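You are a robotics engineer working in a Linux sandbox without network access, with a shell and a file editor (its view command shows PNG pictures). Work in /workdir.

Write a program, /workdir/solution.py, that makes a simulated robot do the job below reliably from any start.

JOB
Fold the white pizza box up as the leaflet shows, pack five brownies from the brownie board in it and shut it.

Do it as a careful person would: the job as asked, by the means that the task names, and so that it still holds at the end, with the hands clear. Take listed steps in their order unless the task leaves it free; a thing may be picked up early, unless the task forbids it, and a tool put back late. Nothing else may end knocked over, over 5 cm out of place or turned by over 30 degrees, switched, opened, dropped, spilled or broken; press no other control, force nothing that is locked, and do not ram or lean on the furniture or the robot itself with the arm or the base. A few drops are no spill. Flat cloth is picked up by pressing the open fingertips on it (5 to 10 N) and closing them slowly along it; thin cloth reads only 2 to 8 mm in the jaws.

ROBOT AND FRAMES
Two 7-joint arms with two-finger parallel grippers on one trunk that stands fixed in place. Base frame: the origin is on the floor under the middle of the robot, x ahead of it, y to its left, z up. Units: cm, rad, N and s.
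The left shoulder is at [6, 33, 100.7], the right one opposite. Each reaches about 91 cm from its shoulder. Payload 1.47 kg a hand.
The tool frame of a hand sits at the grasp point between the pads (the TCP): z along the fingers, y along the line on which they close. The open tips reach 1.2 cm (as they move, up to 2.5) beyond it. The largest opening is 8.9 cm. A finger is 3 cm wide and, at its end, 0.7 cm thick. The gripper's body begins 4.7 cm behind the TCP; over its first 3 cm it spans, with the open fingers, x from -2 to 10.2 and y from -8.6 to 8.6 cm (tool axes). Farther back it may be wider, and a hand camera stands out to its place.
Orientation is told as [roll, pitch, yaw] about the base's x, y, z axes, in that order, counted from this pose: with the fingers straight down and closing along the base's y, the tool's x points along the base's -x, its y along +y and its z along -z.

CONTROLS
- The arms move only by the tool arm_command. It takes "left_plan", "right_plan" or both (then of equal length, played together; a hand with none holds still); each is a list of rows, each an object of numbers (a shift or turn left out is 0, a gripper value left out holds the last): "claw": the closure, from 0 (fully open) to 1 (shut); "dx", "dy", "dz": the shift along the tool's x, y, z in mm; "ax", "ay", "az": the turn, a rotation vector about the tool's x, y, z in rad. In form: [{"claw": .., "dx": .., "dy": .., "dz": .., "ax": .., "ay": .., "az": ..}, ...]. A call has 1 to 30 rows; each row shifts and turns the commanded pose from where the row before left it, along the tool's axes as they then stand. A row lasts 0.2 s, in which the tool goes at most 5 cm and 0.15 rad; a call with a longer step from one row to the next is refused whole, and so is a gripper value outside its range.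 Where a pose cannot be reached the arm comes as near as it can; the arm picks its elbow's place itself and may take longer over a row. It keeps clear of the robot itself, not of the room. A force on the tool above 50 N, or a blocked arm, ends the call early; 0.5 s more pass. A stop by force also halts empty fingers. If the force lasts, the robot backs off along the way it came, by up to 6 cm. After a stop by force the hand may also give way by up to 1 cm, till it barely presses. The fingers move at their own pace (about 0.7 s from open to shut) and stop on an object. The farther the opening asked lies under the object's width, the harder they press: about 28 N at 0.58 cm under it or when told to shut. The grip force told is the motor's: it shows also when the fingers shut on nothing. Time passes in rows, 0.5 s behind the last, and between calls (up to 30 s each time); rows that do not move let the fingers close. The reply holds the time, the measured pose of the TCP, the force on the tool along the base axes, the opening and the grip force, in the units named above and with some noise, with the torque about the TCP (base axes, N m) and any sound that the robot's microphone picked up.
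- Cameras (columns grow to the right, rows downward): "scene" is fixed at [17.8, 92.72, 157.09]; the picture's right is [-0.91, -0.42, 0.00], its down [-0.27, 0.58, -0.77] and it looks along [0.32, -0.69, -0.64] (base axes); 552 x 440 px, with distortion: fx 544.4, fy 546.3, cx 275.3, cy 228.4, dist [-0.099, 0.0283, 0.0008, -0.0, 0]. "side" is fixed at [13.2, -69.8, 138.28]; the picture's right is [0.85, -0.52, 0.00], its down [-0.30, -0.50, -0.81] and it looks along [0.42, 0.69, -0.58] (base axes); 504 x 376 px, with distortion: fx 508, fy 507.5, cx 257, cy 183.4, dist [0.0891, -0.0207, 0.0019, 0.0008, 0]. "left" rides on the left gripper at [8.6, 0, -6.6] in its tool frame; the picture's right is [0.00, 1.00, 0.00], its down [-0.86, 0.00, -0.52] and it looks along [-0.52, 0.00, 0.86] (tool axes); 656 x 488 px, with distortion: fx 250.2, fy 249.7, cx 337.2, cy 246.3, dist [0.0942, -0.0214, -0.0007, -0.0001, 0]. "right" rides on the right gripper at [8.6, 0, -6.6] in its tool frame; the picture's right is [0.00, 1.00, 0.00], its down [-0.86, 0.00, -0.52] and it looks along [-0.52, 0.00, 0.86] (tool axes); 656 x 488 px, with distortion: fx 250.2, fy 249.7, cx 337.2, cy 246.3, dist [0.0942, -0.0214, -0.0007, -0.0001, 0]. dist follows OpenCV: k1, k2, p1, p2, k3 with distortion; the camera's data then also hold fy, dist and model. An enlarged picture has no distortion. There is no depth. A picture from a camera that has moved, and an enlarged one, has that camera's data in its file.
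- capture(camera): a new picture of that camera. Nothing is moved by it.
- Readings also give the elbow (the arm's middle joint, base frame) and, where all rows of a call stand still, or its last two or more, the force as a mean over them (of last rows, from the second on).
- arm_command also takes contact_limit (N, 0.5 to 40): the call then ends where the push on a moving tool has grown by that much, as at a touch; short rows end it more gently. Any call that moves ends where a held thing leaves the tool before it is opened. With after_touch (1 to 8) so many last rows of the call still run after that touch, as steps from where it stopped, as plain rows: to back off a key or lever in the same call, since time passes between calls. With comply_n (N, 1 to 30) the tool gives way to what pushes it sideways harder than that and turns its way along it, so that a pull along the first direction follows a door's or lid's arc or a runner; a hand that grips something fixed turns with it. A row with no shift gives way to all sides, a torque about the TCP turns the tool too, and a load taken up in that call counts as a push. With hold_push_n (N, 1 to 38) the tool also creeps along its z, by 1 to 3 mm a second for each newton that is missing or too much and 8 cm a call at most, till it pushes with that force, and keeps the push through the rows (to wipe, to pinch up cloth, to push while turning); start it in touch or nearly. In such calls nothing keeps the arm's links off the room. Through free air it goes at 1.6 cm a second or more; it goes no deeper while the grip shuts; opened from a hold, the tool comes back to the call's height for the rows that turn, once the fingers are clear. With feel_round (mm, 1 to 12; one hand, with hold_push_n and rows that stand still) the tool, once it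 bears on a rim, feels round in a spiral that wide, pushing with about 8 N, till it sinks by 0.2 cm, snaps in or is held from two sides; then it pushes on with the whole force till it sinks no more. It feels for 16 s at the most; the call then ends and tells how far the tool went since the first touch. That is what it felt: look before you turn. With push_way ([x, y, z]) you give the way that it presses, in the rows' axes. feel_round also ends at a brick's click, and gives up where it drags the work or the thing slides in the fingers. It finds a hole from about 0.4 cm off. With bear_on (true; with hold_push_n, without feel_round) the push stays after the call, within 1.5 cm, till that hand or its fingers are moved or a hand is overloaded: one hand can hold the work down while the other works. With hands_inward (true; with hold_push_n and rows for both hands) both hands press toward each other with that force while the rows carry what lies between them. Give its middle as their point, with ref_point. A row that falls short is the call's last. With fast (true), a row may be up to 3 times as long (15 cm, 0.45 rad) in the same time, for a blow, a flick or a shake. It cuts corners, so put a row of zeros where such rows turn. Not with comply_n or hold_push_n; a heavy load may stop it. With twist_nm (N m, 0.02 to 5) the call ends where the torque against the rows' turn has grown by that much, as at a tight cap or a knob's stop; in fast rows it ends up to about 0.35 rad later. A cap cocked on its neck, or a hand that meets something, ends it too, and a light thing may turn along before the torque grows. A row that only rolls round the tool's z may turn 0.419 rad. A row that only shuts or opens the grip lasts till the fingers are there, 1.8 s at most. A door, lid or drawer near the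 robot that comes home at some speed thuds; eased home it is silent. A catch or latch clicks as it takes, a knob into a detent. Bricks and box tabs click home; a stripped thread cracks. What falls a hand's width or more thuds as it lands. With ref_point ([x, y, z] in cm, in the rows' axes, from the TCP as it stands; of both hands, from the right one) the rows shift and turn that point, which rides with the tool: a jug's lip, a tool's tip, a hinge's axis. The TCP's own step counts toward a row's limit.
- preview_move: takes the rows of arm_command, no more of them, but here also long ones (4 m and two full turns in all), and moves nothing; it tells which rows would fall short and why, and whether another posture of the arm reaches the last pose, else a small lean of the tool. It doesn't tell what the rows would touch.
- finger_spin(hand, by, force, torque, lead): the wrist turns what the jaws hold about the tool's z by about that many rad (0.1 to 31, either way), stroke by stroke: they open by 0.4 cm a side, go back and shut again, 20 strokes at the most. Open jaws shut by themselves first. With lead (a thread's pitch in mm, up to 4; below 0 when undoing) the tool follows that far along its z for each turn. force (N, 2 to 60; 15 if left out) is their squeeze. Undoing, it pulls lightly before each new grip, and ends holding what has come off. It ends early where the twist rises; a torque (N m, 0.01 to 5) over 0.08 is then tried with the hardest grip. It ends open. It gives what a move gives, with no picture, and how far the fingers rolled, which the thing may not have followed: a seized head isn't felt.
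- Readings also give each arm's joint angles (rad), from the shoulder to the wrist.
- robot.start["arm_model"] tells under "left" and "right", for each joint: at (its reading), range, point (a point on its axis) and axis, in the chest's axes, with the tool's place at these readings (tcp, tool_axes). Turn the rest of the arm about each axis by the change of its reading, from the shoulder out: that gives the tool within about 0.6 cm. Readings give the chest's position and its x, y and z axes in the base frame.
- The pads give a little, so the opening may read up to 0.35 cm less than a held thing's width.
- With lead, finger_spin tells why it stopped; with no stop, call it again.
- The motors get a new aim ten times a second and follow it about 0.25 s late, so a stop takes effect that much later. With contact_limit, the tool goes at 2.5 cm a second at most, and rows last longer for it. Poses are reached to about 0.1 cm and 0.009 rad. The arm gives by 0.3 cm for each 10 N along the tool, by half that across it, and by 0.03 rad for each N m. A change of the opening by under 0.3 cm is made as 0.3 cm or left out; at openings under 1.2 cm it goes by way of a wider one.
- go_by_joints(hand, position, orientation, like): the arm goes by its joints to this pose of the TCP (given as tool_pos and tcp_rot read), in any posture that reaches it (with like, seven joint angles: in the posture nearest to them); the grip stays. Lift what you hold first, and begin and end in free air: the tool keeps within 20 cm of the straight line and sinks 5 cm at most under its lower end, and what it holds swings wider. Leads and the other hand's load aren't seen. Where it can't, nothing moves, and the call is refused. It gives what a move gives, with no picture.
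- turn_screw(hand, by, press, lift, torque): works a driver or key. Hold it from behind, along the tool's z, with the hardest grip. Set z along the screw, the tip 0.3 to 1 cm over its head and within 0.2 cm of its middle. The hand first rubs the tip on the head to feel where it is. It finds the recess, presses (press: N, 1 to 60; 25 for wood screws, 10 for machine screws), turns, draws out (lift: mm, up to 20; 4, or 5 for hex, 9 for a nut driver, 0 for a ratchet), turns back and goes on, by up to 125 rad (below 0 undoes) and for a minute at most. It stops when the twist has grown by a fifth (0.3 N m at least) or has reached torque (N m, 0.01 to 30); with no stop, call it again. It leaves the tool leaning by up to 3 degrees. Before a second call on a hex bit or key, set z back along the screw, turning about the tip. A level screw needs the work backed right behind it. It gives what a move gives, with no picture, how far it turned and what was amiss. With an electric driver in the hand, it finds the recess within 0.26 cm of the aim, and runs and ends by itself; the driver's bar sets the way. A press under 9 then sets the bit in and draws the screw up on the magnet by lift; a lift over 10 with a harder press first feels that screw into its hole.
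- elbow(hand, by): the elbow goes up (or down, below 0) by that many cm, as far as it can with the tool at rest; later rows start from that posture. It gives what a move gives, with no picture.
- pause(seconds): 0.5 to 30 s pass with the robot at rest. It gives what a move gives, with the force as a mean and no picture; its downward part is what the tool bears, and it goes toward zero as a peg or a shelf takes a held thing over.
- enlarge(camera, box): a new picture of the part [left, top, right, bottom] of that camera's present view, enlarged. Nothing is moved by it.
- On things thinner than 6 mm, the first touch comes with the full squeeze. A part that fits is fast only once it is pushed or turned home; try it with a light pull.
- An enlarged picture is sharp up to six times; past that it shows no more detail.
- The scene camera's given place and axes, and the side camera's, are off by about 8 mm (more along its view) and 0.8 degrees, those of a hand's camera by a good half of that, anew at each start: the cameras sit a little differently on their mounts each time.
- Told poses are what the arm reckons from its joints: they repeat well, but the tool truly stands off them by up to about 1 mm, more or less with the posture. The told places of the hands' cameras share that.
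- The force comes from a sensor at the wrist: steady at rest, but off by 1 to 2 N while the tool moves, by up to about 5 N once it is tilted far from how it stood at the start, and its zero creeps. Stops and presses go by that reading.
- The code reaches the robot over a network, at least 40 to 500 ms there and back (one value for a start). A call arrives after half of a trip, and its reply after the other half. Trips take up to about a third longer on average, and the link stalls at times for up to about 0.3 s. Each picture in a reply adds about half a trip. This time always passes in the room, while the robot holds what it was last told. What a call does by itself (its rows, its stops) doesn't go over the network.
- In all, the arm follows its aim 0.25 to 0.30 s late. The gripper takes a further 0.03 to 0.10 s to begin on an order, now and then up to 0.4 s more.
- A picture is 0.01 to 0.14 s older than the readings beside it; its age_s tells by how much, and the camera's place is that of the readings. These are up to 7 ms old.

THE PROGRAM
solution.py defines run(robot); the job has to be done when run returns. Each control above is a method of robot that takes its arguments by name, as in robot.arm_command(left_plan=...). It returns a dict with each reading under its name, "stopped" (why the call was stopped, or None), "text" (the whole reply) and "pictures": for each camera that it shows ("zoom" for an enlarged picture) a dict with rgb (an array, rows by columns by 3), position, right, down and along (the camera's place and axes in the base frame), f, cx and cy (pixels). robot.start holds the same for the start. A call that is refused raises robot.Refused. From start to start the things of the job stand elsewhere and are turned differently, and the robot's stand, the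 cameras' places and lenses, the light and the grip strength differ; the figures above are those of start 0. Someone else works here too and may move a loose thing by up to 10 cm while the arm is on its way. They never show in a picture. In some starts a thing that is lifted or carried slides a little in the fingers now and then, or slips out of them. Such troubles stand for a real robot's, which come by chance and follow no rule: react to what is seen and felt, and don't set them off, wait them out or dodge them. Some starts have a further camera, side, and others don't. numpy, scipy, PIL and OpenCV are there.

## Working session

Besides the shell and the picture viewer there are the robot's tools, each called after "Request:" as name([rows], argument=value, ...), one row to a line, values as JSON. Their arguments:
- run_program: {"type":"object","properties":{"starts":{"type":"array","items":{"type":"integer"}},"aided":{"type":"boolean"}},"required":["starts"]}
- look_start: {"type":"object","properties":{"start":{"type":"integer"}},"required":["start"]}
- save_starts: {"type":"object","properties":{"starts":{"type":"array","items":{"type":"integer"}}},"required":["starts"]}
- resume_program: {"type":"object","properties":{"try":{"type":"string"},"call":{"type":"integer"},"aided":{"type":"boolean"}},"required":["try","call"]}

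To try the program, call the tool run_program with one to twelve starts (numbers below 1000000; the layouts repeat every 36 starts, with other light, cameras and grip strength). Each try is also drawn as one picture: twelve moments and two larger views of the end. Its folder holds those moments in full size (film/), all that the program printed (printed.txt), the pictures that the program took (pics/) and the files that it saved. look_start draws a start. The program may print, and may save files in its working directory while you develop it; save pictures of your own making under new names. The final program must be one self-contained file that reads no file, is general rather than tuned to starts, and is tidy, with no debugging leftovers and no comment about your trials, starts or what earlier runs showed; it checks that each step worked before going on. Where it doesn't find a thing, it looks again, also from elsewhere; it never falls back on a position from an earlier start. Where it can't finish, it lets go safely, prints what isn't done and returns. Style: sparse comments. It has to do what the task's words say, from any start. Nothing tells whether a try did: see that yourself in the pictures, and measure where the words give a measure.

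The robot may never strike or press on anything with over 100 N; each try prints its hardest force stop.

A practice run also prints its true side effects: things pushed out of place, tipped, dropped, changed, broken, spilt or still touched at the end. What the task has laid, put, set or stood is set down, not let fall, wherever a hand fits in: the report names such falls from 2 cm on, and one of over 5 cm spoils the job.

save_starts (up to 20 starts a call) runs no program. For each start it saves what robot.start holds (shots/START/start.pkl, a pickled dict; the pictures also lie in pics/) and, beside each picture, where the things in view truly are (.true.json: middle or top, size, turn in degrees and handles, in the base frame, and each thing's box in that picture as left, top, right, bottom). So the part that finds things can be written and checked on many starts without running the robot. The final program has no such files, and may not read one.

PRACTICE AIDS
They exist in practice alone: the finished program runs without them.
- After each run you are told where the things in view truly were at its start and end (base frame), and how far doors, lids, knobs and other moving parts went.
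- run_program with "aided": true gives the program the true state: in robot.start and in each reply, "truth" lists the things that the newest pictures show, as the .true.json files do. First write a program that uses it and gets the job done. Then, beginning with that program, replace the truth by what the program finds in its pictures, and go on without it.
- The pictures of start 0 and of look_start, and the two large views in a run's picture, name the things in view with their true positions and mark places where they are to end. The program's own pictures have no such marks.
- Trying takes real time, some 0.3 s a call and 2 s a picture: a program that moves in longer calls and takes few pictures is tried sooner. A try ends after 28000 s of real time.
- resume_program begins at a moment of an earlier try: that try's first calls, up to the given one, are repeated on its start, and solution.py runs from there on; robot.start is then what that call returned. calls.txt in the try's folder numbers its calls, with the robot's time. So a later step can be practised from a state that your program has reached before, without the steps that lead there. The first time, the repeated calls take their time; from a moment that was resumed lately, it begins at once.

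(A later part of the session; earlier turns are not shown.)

```bash
cd /workdir && sed -n 330,660p src/job.py
```

```text
    def fold_front_ear(self, side):
        name = f'{SIDE_NAME[side]} front ear'

        def act():
            self.pinch_side(side, 85)
            self.fold_ear('right', side, -1, 90, 85, 152 if self.box.angles[name] < 45 else 160)
            self.box.angles[name] = 88
            self.unpinch('left')

        self.achieve(f'fold the {name} in', lambda: self.box.angles[name] > 76, act, (20, 90), [(name, 0, 114)])

    def bend_inner_wall(self):
        """Raise the front's free edge a little, so that open fingers can get at it."""
        def act():
            self.arms.move(left=self.at((0, -6, 12), tool(0, EY, 30)), right=self.at((0, -23, 12), tool(90)))
            self.fold_up('right', 'inner wall', 0, 90, 47, 0, (0, -12.6), tool(0, EY, 30))
            self.box.angles.update({'wall top': 1, 'inner wall': 12})
            self.rise('left')

        self.achieve('raise the edge of the front', lambda: self.box.angles['wall top'] + self.box.angles['inner wall'] > 8,
                     act, (20, 90), [('inner wall', 0, 45)])

    def straddle(self, y, z, outside, lead=0):
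        """Open right hand: one fingertip at y, z to push the front, the other outside the near side to right it."""
        tilt = np.degrees(np.arcsin(np.clip((z - 3.4) / FULL_OPEN, 0, 1)))
        axes = turn(UP, -np.degrees(np.arcsin(lead / FULL_OPEN / cos(tilt)))) @ tool(90, -EX, tilt)
        pin, reach = axes @ (0, -4.6, 1.2), max((axes @ (x, FULL_OPEN / 2, 1.2))[0] for x in (-1.4, 1.4))
        return self.at((-outside - reach, y - pin[1], z - pin[2]), axes, FULL_OPEN, point=(0, 0, 0))

    def roll_front(self):
        """Front wall up and inner wall over, with both sides held upright so that it passes between them."""
        self.pinch_side(1, 80)
        self.arms.move(right=[self.straddle(-23, 9, 11.3)._replace(axes=self.box.frame.axes @ tool(90)),
                              self.straddle(-22.8, 0.3, 11.3)], trim=True)
        rising = ((-21.55, 0.3, 0), (-21.15, 0.9, 0), (-20.5, 2.6, 0), (-19.3, 4.6, 0.5), (-17.5, 6.5, 1.5),
                  (-15.35, 7.9, 2.2), (-13.05, 8.5, 2.8), (-10.65, 8.6, 3))
        self.arms.move(right=[self.straddle(y, z, 11.3, lead) for y, z, lead in rising], step=1.5)
        self.arms.move(right=self.straddle(-10.7, 7.6, 9.3, 3), left=self.side_grip(1, 89), step=1)
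        # Pushed close above the wall's top, the lower of the two creases there gives first.
        for y, z, lead, push in ((-9.95, 7.3, 3, (0, 8, -3)), (-9.3, 6.75, 3, (0, 8, -5)), (-8.8, 6.0, 2.5, (0, 5, -7)),
                                 (-6.2, 5.9, 1, (0, 2, -3)), (-5.7, 4.8, 0, (0, 0, -7)), (-5.9, 4.1, 0, (0, 0, -7))):
            aim = self.straddle(y, z, 9.3, lead)
            self.arms.move(right=aim._replace(push=self.box.frame.axes @ push), step=0.8)
            if np.linalg.norm(self.arms.force('right')) > 25:
                raise Trouble('the inner wall is caught')

        def swung(angle):
            axes = tool(90 + angle)
            nearest = min((axes @ (x, -y, 1.2))[1] for x in (-PAD, PAD) for y in (4.45, 5.1))
            return self.at((-3.5 - (axes @ (0, -4.7, 1.2))[0], -7.3 - nearest, 5.0), axes, point=(0, 0, 0))

        def closing(width, x, y, z, asked=None, push=0):
            return self.at((x, y, z), tool(180), width if asked is None else asked, -push * EY,
                           (0, -width / 2, tip_reach(width)))

        self.arms.move(right=[swung(a) for a in range(0, 91, 15)], step=2)
        for args in ((5, -3, -7.2, 3.4), (3.2, -2, -7.1, 2.3), (3, -1.2, -7, 0.6)):
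            self.arms.move(right=closing(*args), rest=2)
        for push in (0, 4, 8, 12, 12, 16, 16):
            width = max(self.arms.width('right') - 0.8, 0.95)
            self.arms.move(right=closing(width, -1, -9.8 + width, 0.65, 0, push), rest=5)
            if self.arms.width('right') < 1.15:
                break
        else:
            raise Trouble('the inner wall does not come up to the front wall')
        self.arms.move(right=closing(0.95, -1, -8.85, 0.65, 0))
        self.unpinch('left')

    def press_tabs(self):
        axes = tool(270, vec(-0.5, 1, 0), 35)
        self.arms.move(left=[self.at((-4, 6, 13), tool(200), 0), self.at((-6.5, -3, 10), axes), self.at((-6.5, -9.4, 7.2), axes)],
                       trim=True)
        self.arms.clicked = False
        for force in (8, 16, 23, 29, 34, 38, 41, 44):
            self.arms.move(left=self.at((-6.5, -9.4, 5.65), axes, push=-force * UP), step=0.6, rest=1)
            if self.arms.clicked:
                break
        self.arms.move(left=[self.at((-6.5, -9.2, 6.5), axes), self.at((-6.5, -3, 11), axes)])
        self.unpinch('right')

    def lock_front(self):
        def act():
            self.roll_front()
            self.press_tabs()
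            self.box.angles.update({name: 90 for name in CREASES if re.search('side|front', name)})
            self.box.angles.update({'wall top': 80, 'inner wall': 100})

        self.achieve('lock the front wall', lambda: self.arms.clicked and self.box.angles['front wall'] > 84, act,
                     (180, 180), [('front wall', 0, 96)], tries=1)

    def fold_back_ears(self):
        names = {side: f'{word} back ear' for side, word in SIDE_NAME.items()}

        def act():
            self.pinch_front()
            for side, name in names.items():
                if self.box.angles[name] < 84:
                    self.fold_ear('left', side, 1, 270, 90, 158 if self.box.angles[name] < 45 else 166)
                    self.box.angles[name] = 92
            self.unpinch('right')

        self.achieve('fold the back ears in', lambda: all(self.box.angles[name] >= 84 for name in names.values()), act,
                     (180, 180), [(name, 0, 120) for name in names.values()])

    def fold_on_lid(self, name, along, yaw, top, dwell):
        axes, out = tool(180, -EY, 32), PANELS[name].out
        self.arms.move(left=self.at((13 * out[0], 30, 14), tool(yaw)), right=self.at((-3 * out[0], 14, 12), axes))
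        self.fold_up('left', name, along, yaw, top, dwell, (-3 * out[0], 22), axes)
        self.rise('right')
        self.arms.move(left=self.at((8 * out[0], 30, 15), tool(yaw)), right=self.at((0, 0, 15), tool(180)))

    def fold_flap(self):
        """The flap is creased only lightly: its spring against the front wall keeps the lid shut."""
        self.achieve('fold the flap up', lambda: self.box.angles['flap'] > 36,
                     lambda: self.fold_on_lid('flap', 0, 270, 92, 0.5), (180, 180), [('flap', 0, 75)])

    def fold_wing(self, side):
        name = f'{SIDE_NAME[side]} wing'
        self.achieve(f'fold the {name} up', lambda: self.box.angles[name] > 87,
                     lambda: self.fold_on_lid(name, 25.5, 0, 162, 5), (20, 180), [(name, 0, 111)])

    def raise_back(self):
        flap = self.box.angles['flap'] + 5

        def by_flap(angle, width=None, off=0):
            way = arc(EY, angle + flap)[0]
            return self.at(on_lid(angle, 0, FLAP_Y - LID_Y) + (2.2 + off) * way, turn(EX, angle + flap - 90) @ tool(180), width)

        def act():
            self.pinch_front()
            rest = self.box.angles['back wall']
            self.arms.move(left=[self.at((0, 34, 16), tool(180)), by_flap(rest, 3, 7), by_flap(rest)])
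            self.arms.move(left=by_flap(rest, 0), rest=3)
            self.arms.move(left=[by_flap(a) for a in np.linspace(rest, 65, 8)[1:]], step=3.5)
            self.arms.wait(2)
            self.arms.move(left=[by_flap(a) for a in (52, 39, 26)], step=3.5)
            self.arms.move(left=by_flap(26, 3.5), rest=3)
            self.arms.move(left=by_flap(24, off=6))
            self.box.angles.update({'back wall': 18, 'lid': -1})
            self.unpinch('right')

        self.achieve('raise the back wall', lambda: self.box.angles['back wall'] > 9, act, (180, 180), [('back wall', 0, 45)])

    # Packing

    def look_down(self, x, y):
        """The right camera's view of a place; the wrist stays well out and tilts to it."""
        lean = np.clip(1.5 * (x - 60), -16, 24)
        self.arms.move(right=Frame((56, y, self.box.frame.origin[2])).aim((27 * sin(lean), 0, 20), tool(180, -EX, lean), 0))
        self.arms.straighten('right')
        return self.view('right')

    def in_box(self, brownie, margin=0):
        return np.abs(self.box.frame.local(brownie.origin)[:2]).max() < SIDE_X - 1.5 + margin

    def packed(self):
        """The brownies that lie in the box."""
        view = self.look_down(*self.box.frame.world((3, -2, 0))[:2])
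        if not self.box.follow([view]):
            self.look((180, 180))
            view = self.look_down(*self.box.frame.world((3, -2, 0))[:2])
        return [b for b in find_brownies([view], self.box.frame.origin + CARD * UP, 11) if self.in_box(b)]

    def loose(self, wanted):
        """The brownies that lie outside the box."""
        origin, views = self.box.frame.origin, []
        edge = origin[0] - self.table.inset(origin)
        for ahead, y in ((30, -28), (14, -28), (20, -12), (40, -22), (20, -37), (8, -20), (20, 2)):
            views.append(self.look_down(edge + ahead, y))
            found = [b for b in find_brownies(views, vec(edge + 25, -22, origin[2] + BOARD), 38)
                     if self.table.inset(b.origin) > 0 and not self.in_box(b, 2)]
            if len(found) >= wanted:
                break
        return found

    def free_slot(self, packed):
        """A place in the box with room for a brownie and the fingers."""
        for slot in [*SLOTS, *block((6.2, -6.2, 4, -4, 2, -2, 0), (5, -4, 0.5), [0])[:, :2]]:
            half = [2 * (abs(cos(b.yaw - self.box.frame.yaw)) + abs(sin(b.yaw - self.box.frame.yaw))) for b in packed]
            if all((np.abs(self.box.frame.local(b.origin)[:2] - slot) > (2.2 + h, 3.4 + h)).any() for b, h in zip(packed, half)):
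                return Frame(self.box.frame.world((*slot, CARD)), self.box.frame.yaw)
        raise GiveUp('there is no room for another brownie')

    @staticmethod
    def over(frame, lean, height, width=None):
        """Fingers square to a frame and leant about their closing line, their lowest corners at a height."""
        return frame.aim((0.3 * sin(lean), 0, height + PAD * sin(lean)), tool(180, -EX, lean), width)

    def least_lean(self, frame):
        return next((lean for lean in range(0, 50, 4) if self.arms.stretch('right', self.over(frame, lean, 6)) < 0.965), 50)

    def grasp(self, brownie):
        """The frame and the lean with which to take a brownie."""
        frame = Frame(brownie.origin, (brownie.yaw + 45) % 90 - 45)
        return frame, self.least_lean(frame)

    def take(self, brownie):
        """Look closely, then grip gently. Returns the frame and the lean of the grasp."""
        table = self.box.frame.origin[2]
        for _ in range(3):
            frame, lean = self.grasp(brownie)
            self.arms.move(right=[self.over(frame, lean, z, 6) for z in (11, 6)], trim=True)
            view = self.view('right')
            ring = brownie.world([(3.6 * cos(a), 3.6 * sin(a), 0) for a in range(0, 360, 10)])
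            level = table + BOARD * (covered([view], ring) > 0.3)
            near = [b for b in find_brownies([view], vec(*brownie.origin[:2], level), 14) if not self.in_box(b, 2)]
            if not near:
                break
            brownie = min(near, key=lambda b: np.linalg.norm(b.origin - frame.origin))
            if np.linalg.norm(brownie.origin - frame.origin) < 2:
                frame = self.grasp(brownie)[0]
                self.arms.move(right=self.over(frame, lean, 2.6))
                if self.arms.move(right=self.over(frame, lean, 0.35), step=0.5, touch=4):
                    raise Trouble('something is in the way of the fingers')
                self.arms.move(right=self.over(frame, lean, 0.35, 3.6), rest=4)
                return frame, lean
        raise Trouble('the brownie is not where it was')

    def carry(self, source, lean, target):
        clear = WALL_HIGH + 1.4
        for aim in (self.over(source, lean, 1.5), self.over(source, lean, clear + target.origin[2] - source.origin[2]),
                    self.over(target, lean, clear), self.over(target, lean, 2.6)):
            self.arms.move(right=aim, step=3)
            if self.arms.grip('right') < 0.5:
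                raise Trouble('the brownie is not in the fingers')
        self.arms.move(right=self.over(target, lean, 0.4), step=0.5, touch=4)
        if target.local(self.arms.where('right'))[2] > 1.5 + PAD * sin(lean):
            self.arms.move(right=[self.over(target, lean, clear), self.over(source, lean, clear), self.over(source, lean, 0.4)], step=3)
            raise Trouble('something is in the way of the brownie')
        self.arms.move(right=self.arms.here('right', width=4.9), rest=2)
        self.arms.move(right=self.over(target, lean, 9))

    def pack(self):
        """The farthest brownie goes first and to the far side, where the hand has room to lean."""
        for _ in range(12):
            packed = self.packed()
            if len(packed) >= len(SLOTS):
                return
            loose = self.loose(len(SLOTS) - len(packed))
            try:
                if loose:
                    self.carry(*self.take(max(loose, key=lambda b: b.origin[0])), self.free_slot(packed))
            except Trouble as trouble:
                print(f'pack a brownie: {trouble}')
                self.let_go()
        raise GiveUp('could not pack five brownies')

    # Shutting

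    def shut_lid(self):
        def right(y, z, lean, press=0):
            axes = tool(90, -EY, lean)
            return self.at((0, y, z), axes, 6, -press * UP, narrow_side(axes, EY, 6))

        def left(place, lean=19, press=0):
            axes = tool(270, EY, lean)
            return self.at(place, axes, 0, -press * UP, narrow_side(axes, -EY))

        def under_edge(wall, lean):
            return left(on_lid(wall, 0, FLAP_Y - LID_Y, -CARD / 2) - 3 * vec(0, sin(lean), cos(lean)), lean)

        def outside(lid, along, press=0, wall=90):
            return left(on_lid(wall, lid, along, -CARD / 2), press=press)

        move = self.arms.move
        rest = self.box.angles['back wall']
        edge = on_lid(rest, 0, FLAP_Y - LID_Y)
        low = max(edge[2] - 3.5, 0.5)
        move(right=[right(-13, 12, 10), right(-11.5, 8, 30), right(-10.6, 3, 30), right(-9.85, 3, 30)],
             left=[left((0, 38, 18), 10), left((0, 39, low + 7), 35), left((0, 37, low + 2), 35), left((0, edge[1] + 0.5, low), 35)])
        move(left=[under_edge(wall, lean) for wall, lean in ((12, 35), (25, 35), (35, 30), (45, 25), (55, 20), (65, 19))
                   if wall > rest], step=3)
        move(left=[outside(0, 15, wall=75), outside(0, 14, wall=89), outside(15, 14), outside(25, 14)], step=3)
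        move(left=[outside(lid, 14) for lid in (35, 45, 55, 65, 71)], step=2)
        move(left=[outside(71, t) for t in (10, 6, 4)] + [outside(71, 2.6, 4), outside(71, 2, 15)], step=1.5)
        move(right=[right(-12.8, 4, 25), right(-12.6, 7.4, 10)], step=2)
        move(right=[right(y, z, 10) for y, z in ((-11, 7.3), (-10.2, 6.6), (-9.3, 6.1), (-8.4, 5.9))], step=0.5)
        move(right=right(-8.4, 5.65, 10, 8), rest=2)
        move(left=[outside(71, 3, 3), outside(71, 12)], step=2)
        for lid in (74, 77, 80, 83):
            move(left=outside(lid, 12))
        move(right=[right(-8.6, 6.2, 10), right(-12, 9, 15), right(-15, 13, 10)])
        move(left=[outside(88, 12), outside(90, 12, 8)], step=0.5)
        self.arms.wait(4)
        self.box.angles.update({'back wall': 90, 'lid': 90, 'flap': 88, 'near wing': 90, 'far wing': 90})
        self.rise('left', height=12)

    def shut(self):
        self.achieve('shut the lid', lambda: self.box.angles['back wall'] + self.box.angles['lid'] > 175, self.shut_lid,
                     (180, 180), [('lid', 0, 96)], tries=1)

    def steps(self):
        return [('find the flat box', self.survey),
                ('lay it out', lambda: self.settle(self.FLAT_ROOM, 10, 68, self.slide_blank)),
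                ('near side up', lambda: self.fold_side(-1)),
                ('far side up', lambda: self.fold_side(1)),
                ('near front ear in', lambda: self.fold_front_ear(-1)),
                ('far front ear in', lambda: self.fold_front_ear(1)),
                ('edge of the front up', self.bend_inner_wall),
                ('front wall up and locked', self.lock_front),
                ('make room for the lid', lambda: self.settle(self.LID_ROOM, 1, 62, self.slide_box)),
                ('back ears in', self.fold_back_ears),
                ('flap up', self.fold_flap),
                ('near wing up', lambda: self.fold_wing(-1)),
                ('far wing up', lambda: self.fold_wing(1)),
                ('back wall up', self.raise_back),
                ('pack five brownies', self.pack),
                ('shut the lid', self.shut)]


def run(robot):
    job = Job(robot)
    steps = job.steps()
    for index, (_, step) in enumerate(steps):
        try:
            step()
        except (GiveUp, Trouble, robot.Refused) as reason:
            print(f'Stopped: {reason}. Not done:', ', '.join(name for name, _ in steps[index:]))
            try:
                job.let_go()
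            except (Trouble, robot.Refused):
                print('The hands could not be drawn clear.')
            return
    print('The box is folded, holds five brownies and is shut.')
```

```bash
cd /workdir && cat src/eyes.py src/table.py src/cake.py
```

```text
def block(xs, ys, zs):
    return np.array([(x, y, z) for x in xs for y in ys for z in zs], float)


def hand_parts(width):
    """Convex pieces of a gripper, in its tool frame."""
    h, tip = width / 2, tip_reach(width)
    parts = [block((-3.9, 3.9), (-5.6, 5.6), (-4.6, -18)), block((-6, 6), (-6, 6), (-8, -32))]
    for s in (-1, 1):
        root = block((-1.9, 1.9), (s * (h - 0.2), s * (h + 2.0)), [tip - 4.3])
        parts.append(np.vstack([root, block((-1.8, 1.8), (s * (h - 0.2), s * (h + 1.0)), [tip + 0.2])]))
        parts.append(np.vstack([root, block((-2.3, 2.3), (s * h * 0.6, s * (h + 5.0)), (tip - 6, -7))]))
    return parts


class View:
    """A picture with its camera; mount is the correction (shift, turn) in the camera's own axes."""

    def __init__(self, picture, name, hands, mount):
        self.name, self.mount = name, mount
        self.told_place = np.array(picture['position'], float)
        self.told_axes = np.column_stack([picture[k] for k in ('right', 'down', 'along')])
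        self.focal = vec(picture['f'], picture.get('fy', picture['f']))
        self.centre = vec(picture['cx'], picture['cy'])
        self.lens = picture.get('dist', np.zeros(5))
        self.rgb = np.asarray(picture['rgb'], np.float32)
        self.balance(np.ones(3))
        self.hidden = self.mask(hands)

    @property
    def place(self):
        return self.told_place + self.told_axes @ self.mount[:3]

    @property
    def axes(self):
        return self.told_axes @ spin(self.mount[3:])

    def balance(self, white):
        self.colour = cv2.GaussianBlur(self.rgb, (0, 0), 0.6) * np.float32(np.mean(white) / white)
        r, g, b = cv2.split(self.colour)
        self.pale = b - 0.55 * np.maximum(r, g)
        self.light = np.percentile(self.colour.max(2)[::4, ::4], 90)
        self.card = (self.pale > 0.17 * r + 4) & (r > 0.3 * self.light)

    def project(self, points):
        local = (points - self.place) @ self.axes
        x, y = np.moveaxis(local[..., :2] / np.maximum(local[..., 2:], 0.2), -1, 0)
        k1, k2, p1, p2, k3 = self.lens
        r2 = np.minimum(x * x + y * y, 3.5)
        gain = 1 + r2 * (k1 + r2 * (k2 + r2 * k3))
        bent = [x * gain + 2 * p1 * x * y + p2 * (r2 + 2 * x * x), y * gain + p1 * (r2 + 2 * y * y) + 2 * p2 * x * y]
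        edge = (np.abs(x) > 2) | (np.abs(y) > 2)
        return self.centre + self.focal * np.where(edge[..., None], np.stack([x, y], -1), np.stack(bent, -1))

    def rays(self, pixels):
        matrix = np.array([[self.focal[0], 0, self.centre[0]], [0, self.focal[1], self.centre[1]], [0, 0, 1]])
        flat = cv2.undistortPoints(np.reshape(pixels, (-1, 1, 2)).astype(float), matrix, np.array(self.lens, float))
        return np.column_stack([flat[:, 0], np.ones(len(flat))]) @ self.axes.T

    def mask(self, hands):
        hidden = np.zeros(self.rgb.shape[:2], np.uint8)
        for name, (place, axes, width) in hands.items():
            parts = hand_parts(width)
            if name == self.name:
                del parts[1]
            else:
                parts.append(block((0, 11.3), (-2.5, 2.5), (-5.5, -13)))
            for part in parts:
                corners = place + part @ axes.T
                t = np.linspace(0, 1, 7)[:, None, None, None]
                points = (corners[:, None] * t + corners[None] * (1 - t)).reshape(-1, 3)
                points = points[(points - self.place) @ self.axes[:, 2] > 1.5]
                if len(points) > 2:
                    cv2.fillConvexPoly(hidden, cv2.convexHull(self.project(points).astype(np.int32)), 1)
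        hidden[[0, -1]] = hidden[:, [0, -1]] = 1
        return ndimage.binary_dilation(hidden, iterations=3)

    def at(self, image, pixels):
        cols, rows = np.moveaxis(np.rint(pixels).astype(int), -1, 0)
        return image[np.clip(rows, 0, image.shape[0] - 1), np.clip(cols, 0, image.shape[1] - 1)]

    def steps(self, pixels, normals, reach):
        """How sharply white card ends along each normal, at half-pixel offsets up to reach."""
        offsets = np.arange(-reach - 1, reach + 1.1, 0.5)
        beside = normals[:, ::-1] * (1, -1)
        spots = (pixels[:, None, None] + offsets[:, None, None] * normals[:, None, None]
                 + vec(-2, -1, 0, 1, 2)[:, None] * beside[:, None, None])
        profile = ndimage.map_coordinates(self.pale, [spots[..., 1], spots[..., 0]], order=1, mode='nearest').mean(2)
        inside = np.maximum(profile[:, :-4], 0.12 * self.light)
        return offsets[2:-2], (profile[:, :-4] - profile[:, 4:]), inside


def first_hit(placed, eye, targets):
    """Index of the white face that each ray meets first; -1 for none and for cut edges."""
    nearest, face = np.full(len(targets), np.inf), np.full(len(targets), -1)
    for index, (name, (axes, shift)) in enumerate(placed.items()):
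        start, ways = (eye - shift) @ axes, (targets - eye) @ axes
        facing = np.sign(start[2] - CARD / 2)
        for depth, label in ((1, index), (0, -1), (-1, -1)):
            t = (CARD / 2 * (1 + depth * facing) - start[2]) / (ways[:, 2] + 1e-12)
            hit = (t > 0) & (t < nearest - 1e-6) & PANELS[name].covers(start + t[:, None] * ways)
            nearest[hit], face[hit] = t[hit], label
    return face


class Outline:
    """The points at which a view should show the box's white faces end."""

    def __init__(self, view, placed):
        eye, parts = view.place, []
        for index, (name, (axes, shift)) in enumerate(placed.items()):
            panel, normal = PANELS[name], axes[:, 2]
            points = panel.rim @ axes.T + shift
            points += normal * CARD / 2 * np.sign((eye - points[0]) @ normal)
            out = panel.rim_out @ axes.T
            across = unit(np.cross(np.cross(out, normal), points - eye))
            across *= np.sign((across * out).sum(1))[:, None]
            parts.append((points, across, np.full(len(points), index)))
        points, across, owner = map(np.concatenate, zip(*parts))
        pixel = across * np.linalg.norm(points - eye, axis=1)[:, None] / view.focal[0]
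        probes = np.concatenate([points + k * pixel for k in (-2.0, 1.2, 3.5)])
        inner, close, beyond = first_hit(placed, eye, probes).reshape(3, -1)
        pixels = view.project(points)
        keep = (inner == owner) & (close < 0) & ~view.at(view.hidden, pixels)
        self.points, self.across, self.owner, self.pixels = points[keep], across[keep], owner[keep], pixels[keep]
        self.free = beyond[keep] < 0
        self.normals = unit(view.project(self.points + 0.05 * self.across) - self.pixels)

    def slope(self, view, motion):
        """Pixels along the normals for each unit of a motion of the points."""
        return ((view.project(self.points + 1e-3 * motion) - self.pixels) * self.normals).sum(1) / 1e-3

    def measure(self, view, reach):
        """Offset to the edge seen near each point, and how clear that edge is (0 to 1)."""
        offsets, steps, inside = view.steps(self.pixels, self.normals, reach)
        clear = np.clip(steps / inside / np.where(self.free, 0.45, 0.22)[:, None], 0, 1)
        best = np.argmax(steps * np.exp(-0.5 * (offsets / (reach + 1.0)) ** 2), 1)
        rows, best = np.arange(len(best)), np.clip(best, 1, len(offsets) - 2)
        a, b, c = (steps[rows, best + k] for k in (-1, 0, 1))
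        fine = np.clip((c - a) / np.maximum(2 * (2 * b - a - c), 1e-6), -1, 1)
        return offsets[best] + 0.5 * fine, clear[rows, best]


class Box:
    """What is known of the box: where its base lies and how far each crease is folded."""

    def __init__(self, frame):
        self.frame, self.angles = frame, dict.fromkeys(CREASES, 0.0)

    def agreement(self, views, angles=None, panel='base'):
        """Numbers of outline points of a panel and what hangs on it that are seen, and looked for."""
        placed = folded(self.frame, angles or self.angles)
        wanted = [k for k, name in enumerate(PANELS) if panel in lineage(name)]
        seen = total = 0
        for view in views:
            outline = Outline(view, placed)
            offset, clear = outline.measure(view, 2)
            mine = np.isin(outline.owner, wanted)
            seen += (clear * np.exp(-0.5 * (offset / 1.6) ** 2))[mine].sum()
            total += mine.sum()
        return seen, total

    def scan(self, views, name, low, high, step=3):
        def score(angle):
            seen, total = self.agreement(views, {**self.angles, name: angle})
            return seen - 0.3 * total

        self.angles[name] = float(max(np.arange(low, high + 1, step), key=score))

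    def search(self, views, span, swing):
        """Coarse search for the place, within span (cm) and swing (degrees) of the present one."""
        shifts = np.arange(-span, span + 0.1, 1.25)
        shifts = block(shifts, shifts, [0])
        placed, probes = folded(self.frame, self.angles), []
        for view in views:
            blind, view.hidden = view.hidden, np.zeros_like(view.hidden)
            outline = Outline(view, placed)
            view.hidden = blind
            points, across = (a[outline.free][::2] for a in (outline.points, outline.across))
            inner = points - 1.2 * across
            outer = points + 1.2 * across
            sign = np.where(view.hidden, 0, np.where(view.card, 1, -1))
            for spots, weight, on_box in ((inner, 1.0, True), (outer, -0.7, False)):
                spots = spots[(first_hit(placed, view.place, spots) >= 0) == on_box]
                probes.append((view, weight * sign, self.frame.local(spots)))
        best = -np.inf
        origin, yaw = self.frame.origin, self.frame.yaw
        for angle in np.arange(-swing, swing + 0.1, 4):
            frame = Frame(origin, yaw + angle)
            score = sum(view.at(sign, view.project(frame.world(spots) + shifts[:, None])).sum(1)
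                        for view, sign, spots in probes)
            if score.max() > best:
                best, self.frame = score.max(), Frame(origin + shifts[score.argmax()], frame.yaw)

    def fit(self, views, reaches=(10, 7, 5, 3, 2, 2), height=False, mounts=()):
        """Fit place, yaw and creases to the edges seen; if asked, the table's height and camera mounts too."""
        first = 4 + len(CREASES)
        spread = np.r_[3, 3, 3 if height else 1e-4, 0.2, [0.08 if self.angles[n] else 1e-4 for n in CREASES],
                       np.tile([0.4] * 3 + [0.008] * 3, len(mounts))]
        moved = np.r_[np.zeros(first), np.ravel(mounts)]
        for reach in reaches:
            placed = folded(self.frame, self.angles)
            normal, target = np.diag(spread ** -2.0), -moved / spread ** 2
            for view in views:
                outline = Outline(view, placed)
                points = outline.points
                slopes = np.zeros((len(points), len(spread)))
                for k, motion in enumerate((EX, EY, UP, np.cross(UP, points - self.frame.origin))):
                    slopes[:, k] = outline.slope(view, motion)
                for k, name in enumerate(CREASES, 4):
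                    (axes, shift), panel = placed[name], PANELS[name]
                    hung = np.array([name in lineage(other) for other in PANELS])[outline.owner]
                    motion = np.cross(axes @ np.cross(panel.out, UP), points - shift - axes @ panel.crease)
                    slopes[:, k] = outline.slope(view, motion) * hung
                for m, mount in enumerate(mounts):
                    if mount is view.mount:
                        for k, axis in enumerate(view.axes.T, first + 6 * m):
                            slopes[:, k] = outline.slope(view, -axis)
                            slopes[:, k + 3] = outline.slope(view, -np.cross(axis, points - view.place))
                offset, clear = outline.measure(view, reach)
                weight = clear ** 2 * np.where(outline.free, 1, 0.4) / (1 + (offset / (0.5 * reach)) ** 2) ** 2
                normal += (slopes.T * weight) @ slopes
                target += slopes.T @ (weight * offset)
            step = np.linalg.solve(normal, target)
            moved += step
            self.frame = Frame(self.frame.origin + step[:3], self.frame.yaw + np.degrees(step[3]))
            for k, name in enumerate(CREASES, 4):
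                if self.angles[name]:
                    self.angles[name] += np.degrees(step[k])
            for m, mount in enumerate(mounts):
                mount += step[first + 6 * m:][:6]

    def follow(self, views, creases=()):
        """Update from new views; False if they don't show the box. creases: (name, lowest, highest) to be sought."""
        start = self.frame, dict(self.angles)
        for span in (0, 12):
            if span:
                self.search(views, span, 32)
            self.fit(views)
            for name, low, high in creases:
                self.scan(views, name, low, high)
            self.fit(views, (4, 3, 2, 2))
            seen, total = self.agreement(views)
            if seen > 0.5 * total > 20:
                return True
            self.frame, self.angles = start[0], dict(start[1])
        return False

    def white(self, view):
        """The card's colour in a view, or None if too little of it shows."""
        outline = Outline(view, folded(self.frame, self.angles))
        pixels = view.project(outline.points - 0.7 * outline.across)
        colours = view.at(view.rgb, pixels)[view.at(view.card, pixels)]
        return np.median(colours, 0) if len(colours) > 30 else None


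def wood_at(view, points):
    """Which points a view shows, which of them as bare wood, and how warm their colour is."""
    pixels = view.project(points)
    shown = ~view.at(view.hidden, pixels)
    r, g, b = np.moveaxis(view.at(cv2.GaussianBlur(view.colour, (0, 0), 1.0), pixels), -1, 0)
    brown = shown & (r > 0.33 * view.light) & (r - b > 0.3 * r) & (g > 0.62 * r) & (g < 0.92 * r)
    return shown, brown, brown * np.minimum((r - b) / view.light, 0.4)


def covered(views, points):
    """The part of some points of the table that something lies on."""
    shown, brown, _ = np.any([wood_at(view, points) for view in views], 0)
    return (shown & ~brown).sum() / max(shown.sum(), 1)


class TableTop:
    """The table's near edge, and the room between the things on it, on a 0.5 cm grid."""
    X, Y = np.arange(15, 110, 0.5), np.arange(-65, 75, 0.5)

    def __init__(self, views, box):
        self.cells = block(self.X, self.Y, [box.frame.origin[2]]).reshape(len(self.X), len(self.Y), 3)
        local = box.frame.local(self.cells)
        blank = ndimage.binary_dilation(np.any([panel.covers(local) for panel in PANELS.values()], 0), iterations=3)
        seen, wood, warmth = np.sum([wood_at(view, self.cells) for view in views], 0) * ~blank
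        self.point, self.yaw = self.near_edge(warmth, seen)
        taken = (seen > 0) & ~ndimage.binary_closing(wood > 0) & (self.inset(self.cells) > 1.5)
        taken = ndimage.binary_closing(ndimage.binary_opening(taken, iterations=2), iterations=6)
        self.room_grid = ndimage.distance_transform_edt(~taken) / 2

    def near_edge(self, warmth, seen):
        """The line across which the most wood begins."""
        best, depth, along = -np.inf, 8, np.arange(-50, 60, 1.0)
        for angle in np.arange(-12, 12.1, 1):
            axes = turn(UP, angle)
            points = block(self.X[:100], along, [0]).reshape(100, len(along), 3) @ axes.T
            sums, counts = (ndimage.uniform_filter1d(self.read(grid, points), depth, 0) for grid in (warmth, seen))
            known = (counts[depth:] > 0.4) & (counts[:-depth] > 0.4)
            means = sums / np.maximum(counts, 0.4)
            score = ((means[depth:] - means[:-depth]) * known).sum(1)
            if score.max() > best:
                best, edge = score.max(), (axes @ (self.X[score.argmax() + depth // 2] - 0.25, 0, 0), angle)
        if best < 3:
            raise GiveUp('the edge of the table was not found')
        return edge

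    def read(self, grid, points):
        where = [(points[..., 0] - self.X[0]) * 2, (points[..., 1] - self.Y[0]) * 2]
        return ndimage.map_coordinates(grid, where, order=1, mode='nearest')

    def inset(self, points):
        return (points - self.point) @ vec(cos(self.yaw), sin(self.yaw), 0)

    def room(self, points):
        return self.read(self.room_grid, points)


class DarkPatches:
    """The dark patches of a view, to which the outlines of brownies are fitted."""
    CORNERS = block((-0.5, 0.5), (-0.5, 0.5), (0, 1)) * BROWNIE
    TOP = block(np.linspace(-1.4, 1.4, 6), np.linspace(-1.4, 1.4, 6), BROWNIE[2:])

    def __init__(self, view):
        self.view = view
        dark = ndimage.binary_fill_holes((view.colour[..., 1] < 0.42 * view.light) & ~view.hidden)
        self.depth = ndimage.distance_transform_edt(dark) - ndimage.distance_transform_edt(~dark) - (dark - 0.5)

    def depth_at(self, points):
        pixels = self.view.project(points)
        return ndimage.map_coordinates(self.depth, [pixels[..., 1], pixels[..., 0]], order=1, mode='nearest')

    def rim(self, frame):
        """Points on a brownie's outline, in its own frame, and which of them aren't hidden."""
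        pixels = self.view.project(frame.world(self.CORNERS)).astype(np.float32)
        ring = self.CORNERS[cv2.convexHull(pixels, returnPoints=False)[:, 0]]
        points = np.concatenate([np.linspace(a, b, int(3 * np.linalg.norm(b - a)))[1:-1]
                                 for a, b in zip(ring, np.roll(ring, 1, 0))])
        return points, ~self.view.at(self.view.hidden, self.view.project(frame.world(1.15 * points)))

    def fit(self, start, yaw):
        """The best pose near a guess, and the part of its outline that is seen."""
        def frame(pose):
            return Frame(start + vec(*pose[:2], 0), yaw + 20 * pose[2])

        pose = np.zeros(3)
        for scale in (3, 1):
            points, shown = self.rim(frame(pose))
            fit = least_squares(lambda p: np.r_[self.depth_at(frame(p).world(points[shown])), p], pose,
                                loss='cauchy', f_scale=scale, xtol=1e-3, ftol=1e-3)
            pose = fit.x
        top, around = frame(pose).world(self.TOP), frame(pose).world(points[shown] * (1.3, 1.3, 1))
        if shown.mean() < 0.5 or (self.depth_at(top) > 0).mean() < 0.85:
            return frame(pose), 0
        (red, green, _), beside = (np.median(self.view.at(self.view.colour, self.view.project(p)), 0) for p in (top, around))
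        if red < 1.15 * green or beside[1] < 1.45 * green:
            return frame(pose), 0
        return frame(pose), np.exp(-0.5 * (fit.fun[:-3] / 1.6) ** 2).sum() / len(points)

    def brownies(self, middle, span):
        xs, ys = (np.arange(c - span, c + span, 0.4) for c in middle[:2])
        cells = block(xs, ys, [middle[2]]).reshape(len(xs), len(ys), 3)
        room = 0.4 * ndimage.distance_transform_edt(np.minimum(self.depth_at(cells), self.depth_at(cells + 1.7 * UP)) > 0)
        room[ndimage.maximum_filter(room, 13) > 3.6] = 0
        while room.max() > 1.4:
            start = cells[np.unravel_index(room.argmax(), room.shape)]
            frame, seen = max((self.fit(start, yaw) for yaw in (0, 30, 60)), key=lambda fit: fit[1])
            room[np.linalg.norm(cells - start, axis=2) < 2] = 0
            if seen > 0.45:
                yield frame, seen


def find_brownies(views, middle, span):
    """Frames at the foot of the brownies that lie within span of a place, at about its height."""
    kept = []
    found = [fit for view in views for fit in DarkPatches(view).brownies(middle, span)]
    for frame, _ in sorted(found, key=lambda fit: -fit[1]):
        if all(np.linalg.norm(frame.origin - other.origin) > 3 for other in kept):
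            kept.append(frame)
    return kept
```

```bash
cd /workdir && cat src/dbg.py S T
```

```text
# ---------------------------------------------------------------- development wrapper
import pickle, zlib, base64, sys, traceback, time as _time
np.set_printoptions(suppress=True, linewidth=200)
class D: n = 0; job = None; truth = {}; t0 = _time.time(); views = 0; step = ''; quiet = False
def log(*a):
    with open('log.txt', 'a') as f: _print(*a, file=f)
_print = print
def print(*a):
    log('PRINT', *a); _print(*a)
def short(name): return ''.join(w[0] for w in name.split()) if ' ' in name else name
def ours(name): return name.replace('white pizza box ', '').replace('left ', 'near ').replace('right ', 'far ').replace('lid wing', 'wing').replace('lid flap', 'flap')
def true_angles(T): return {ours(t['name']): t['now'] for t in T or [] if 'now' in t}
def abbr(n): return {'far wing': 'fW', 'near wing': 'nW', 'front wall': 'fw'}.get(n, short(n))
def fmt(A): return ' '.join(f'{abbr(k)}={v:.0f}' for k, v in sorted(A.items()) if abs(v) > .5)
class Counted:
    def __init__(s, robot): s.r = robot; s.start = robot.start; s.Refused = robot.Refused
    def __getattr__(s, k):
        f = getattr(s.r, k)
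        def g(**kw):
            out = f(**kw); D.n += 1; D.last = out
            for t in out.get('truth') or []:
                if t['name'] == 'white pizza box':
                    o = D.truth.get('box'); D.truth['box'] = t
                    if o and np.linalg.norm(np.subtract(o['centre'], t['centre'])) > 1.5: log('   BOX MOVED', o['centre'], o['yaw'], '->', t['centre'], t['yaw'])
            return out
        return g
_play = Arms.play
def play(s, legs, *a):
    why, done = _play(s, legs, *a); r = s.reading
    F = D.job.box.frame if D.job.box else Frame((0, 0, 74)); A = true_angles(r.get('truth'))
    ch = {k: v for k, v in A.items() if abs(v - D.truth.get(k, 0)) >= 2}; D.truth.update(ch)
    el = ''
    for h in HANDS:
        if np.linalg.norm(np.subtract(r[h + '_elbow'], D.truth.get(h, (0, 0, 0)))) > 6: D.truth[h] = r[h + '_elbow']; el += f' E{h[0]}' + str(np.round(r[h + '_elbow']).astype(int).tolist() + np.round(r[h + '_joint angles'][:3], 1).tolist()).replace(' ', '')
    f = lambda h: ' '.join(f'{v:.0f}' for v in F.axes.T @ s.force(h) + 0)
    log(f"[{D.n}] {r['time']:.0f}", *[f"{h[0]}({' '.join(f'{v:.2f}' for v in F.local(s.where(h)))}) F({f(h)}) w{s.width(h):.2f}" + (f" g{r[h+'_grip_force']:.1f}" if s.width(h) > .1 and r[h+'_grip_force'] > .4 else '') for h in HANDS if h in legs[0]],
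        *[f"|{h[0]} F({f(h)})" for h in HANDS if h not in legs[0] and np.linalg.norm(s.force(h)) > 4], ' '.join(f'{abbr(k)}={v:.0f}' for k, v in sorted(ch.items())), (r['stopped'] or '')[:90] + el,
        *[l[:200] for l in r['text'].split('\n') if not (l.startswith(('time:', 'chest ', 'left_', 'right_', 'stopped in', 'stops so far', 'hardest press')) or 'joints allow' in l)])
    return why, done
Arms.play = play
for _n in ('bear_on', 'ease_off', 'straighten'):
    def _w(s, *a, _f=getattr(Arms, _n), _n=_n):
        n = D.n; _f(s, *a); _n += f' give {np.linalg.norm(s.give(*a)[:3]):.2f}' if len(a) > 1 else ' ' + a[0] + str(np.round(s.reading[a[0] + '_joint angles'], 1)) if a else ''; F = D.job.box.frame if D.job.box else Frame((0, 0, 74)); r = s.reading
        if D.n > n: log(f"[{D.n}] {r['time']:.0f}", _n, *[f"{h[0]}({' '.join(f'{v:.2f}' for v in F.local(s.where(h)))}) F({' '.join(f'{v:.0f}' for v in F.axes.T @ s.force(h))}) w{s.width(h):.2f}" for h in HANDS],
            *[l[:300] for l in r['text'].split('\n') if not (l.startswith(('time:', 'chest ', 'left_', 'right_', 'stops so far')) or 'joints allow' in l)])
    setattr(Arms, _n, _w)
_init = View.__init__
def vinit(s, picture, name, hands, mount):
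    _init(s, picture, name, hands, mount); D.views += 1; s.id = f'{D.n:03d}{name[0]}'
    p = {k: v for k, v in picture.items() if k != 'rgb'}
    cv2.imwrite(f'snap_{s.id}.png', np.ascontiguousarray(np.asarray(picture['rgb'])[:, :, ::-1]))
    s.truth = getattr(D, 'last', D.job.robot.start).get('truth')
    with open('views.pkl', 'ab') as f: pickle.dump(('view', s.id, p, name, hands, mount.copy(), D.job.whites[name], s.truth, D.step), f)
View.__init__ = vinit
_follow = Box.follow
def follow(s, views, creases=()):
    before = (s.frame.origin, s.frame.yaw, dict(s.angles)); t0 = _time.process_time()
    ok = _follow(s, views, creases); seen, total = s.agreement(views)
    T = [t for v in views for t in v.truth or []]; A = true_angles(T); b = [t for t in T if t['name'] == 'white pizza box']
    with open('views.pkl', 'ab') as f: pickle.dump(('follow', [v.id for v in views], before, creases, D.step), f)
    log(f'  LOOK {ok} {seen:.0f}/{total} {_time.process_time()-t0:.1f}s at', s.frame.origin.round(2), round(s.frame.yaw, 1), 'true', b and (b[0]['centre'], b[0]['yaw']),
        ' '.join(f'{abbr(k)}={v:.0f}' + (f'!{A[k]:.0f}' if k in A and abs(A[k] - v) > 3 else '') for k, v in sorted(s.angles.items()) if abs(v) > .5 or abs(A.get(k, 0)) > 3))
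    if CHEAT and b:
        bad = np.linalg.norm(s.frame.origin[:2] - b[0]['centre'][:2]) > .3 or abs(s.frame.yaw - b[0]['yaw']) > 1.5
        if bad: s.frame = Frame((*b[0]['centre'][:2], s.frame.origin[2]), b[0]['yaw']); log('  CHEAT frame')
        for k, v in A.items():
            if abs(v - s.angles[k]) > 4: s.angles[k] = v
        return True
    return ok
Box.follow = follow
_cov = covered
def covered(views, points):
    c = _cov(views, points); log('  COVERED', round(c, 3)); return c
_find = find_brownies
def find_brownies(views, middle, span):
    t0 = _time.process_time(); out = _find(views, middle, span)
    T = {tuple(t['centre']): t for v in views[-1:] for t in v.truth or [] if t['name'] == 'brownie'}
    def err(b):
        if not T: return ' '.join(f'{x:.1f}' for x in (*b.origin, b.yaw))
        c = min(T, key=lambda c: np.linalg.norm(b.origin - c)); return ' '.join(f'{x:.1f}' for x in (*(b.origin + (0, 0, .9) - c), (b.yaw - T[c]['yaw'] + 45) % 90 - 45))
    log(f'  BROWNIES {len(out)} of {len(T)} {_time.process_time()-t0:.1f}s', ' | '.join(err(b) for b in out))
    return out
def save_state(job, index):
    a = job.arms
    st = dict(n=D.n, index=index, mounts=job.mounts, whites=job.whites, arms={k: v for k, v in a.__dict__.items() if k not in ('robot', 'reading')},
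              box=job.box and (job.box.frame.origin, job.box.frame.yaw, job.box.angles), table=job.table and (job.table.point, job.table.yaw, job.table.room_grid.astype(np.float16)),
              rest={k: v for k, v in job.__dict__.items() if k not in ('robot', 'arms', 'mounts', 'whites', 'box', 'table', 'views')})
    with open('state.pkl', 'ab') as f: pickle.dump(st, f)
def load_state(job, st):
    D.n = st['n']; job.mounts, job.whites = st['mounts'], st['whites']; job.arms.__dict__.update(st['arms']); job.__dict__.update(st['rest'])
    job.box = Box(Frame(*st['box'][:2])); job.box.angles = st['box'][2]
    job.table = TableTop.__new__(TableTop); job.table.point, job.table.yaw, g = st['table']; job.table.room_grid = g.astype(float)
_jinit, _steps = Job.__init__, Job.steps
ST = RESUME and pickle.loads(zlib.decompress(base64.b64decode(RESUME)))
def jinit(s, robot):
    D.job = s
    if ST:
        robot.start.setdefault('arm_model', ST['arms']['model']); robot.start.setdefault('chest position', [0, 0, 100.7])
    _jinit(s, Counted(robot))
    if ST: load_state(s, ST)
def steps(s):
    def wrap(i, name, step):
        def go():
            if i > LAST: raise SystemExit
            D.step = name; save_state(s, i); log(f'== {i} {name} call {D.n} robot {s.arms.reading["time"]:.0f}s real {_time.time()-D.t0:.0f}s'); step()
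        return go
    return [(n, wrap(i, n, f)) for i, (n, f) in enumerate(_steps(s)) if i >= (ST['index'] if ST else 0)]
Job.__init__, Job.steps = jinit, steps
_run = run
def run(robot):
    try: _run(robot)
    except SystemExit: pass
    except Exception: log('PRINT CRASH', traceback.format_exc())
    log(f'== end call {D.n} robot {D.job.arms.reading["time"]:.0f}s real {_time.time()-D.t0:.0f}s')
#!/bin/bash
# ./S [run] [pattern]: summary of a run's logs
cd /workdir; r=${1:-$(ls runs | tail -1 | cut -c1-3)}
for d in runs/$r*; do echo "#### $d"; grep -E "${2:-^== end|LOOK|PRINT|MOVED|CHEAT|Error|BROWN}" $d/log.txt | cut -c1-${3:-210}; done
#!/bin/bash
# ./T run start step: the log of one step
awk -v s="$3" '/^== /{p=($2==s)} p' /workdir/runs/$1_start$2/log.txt | cut -c1-${4:-190}
```

```bash
cd /workdir && ./M
```

```text
Tue Dec 29 07:04:26 2026
```

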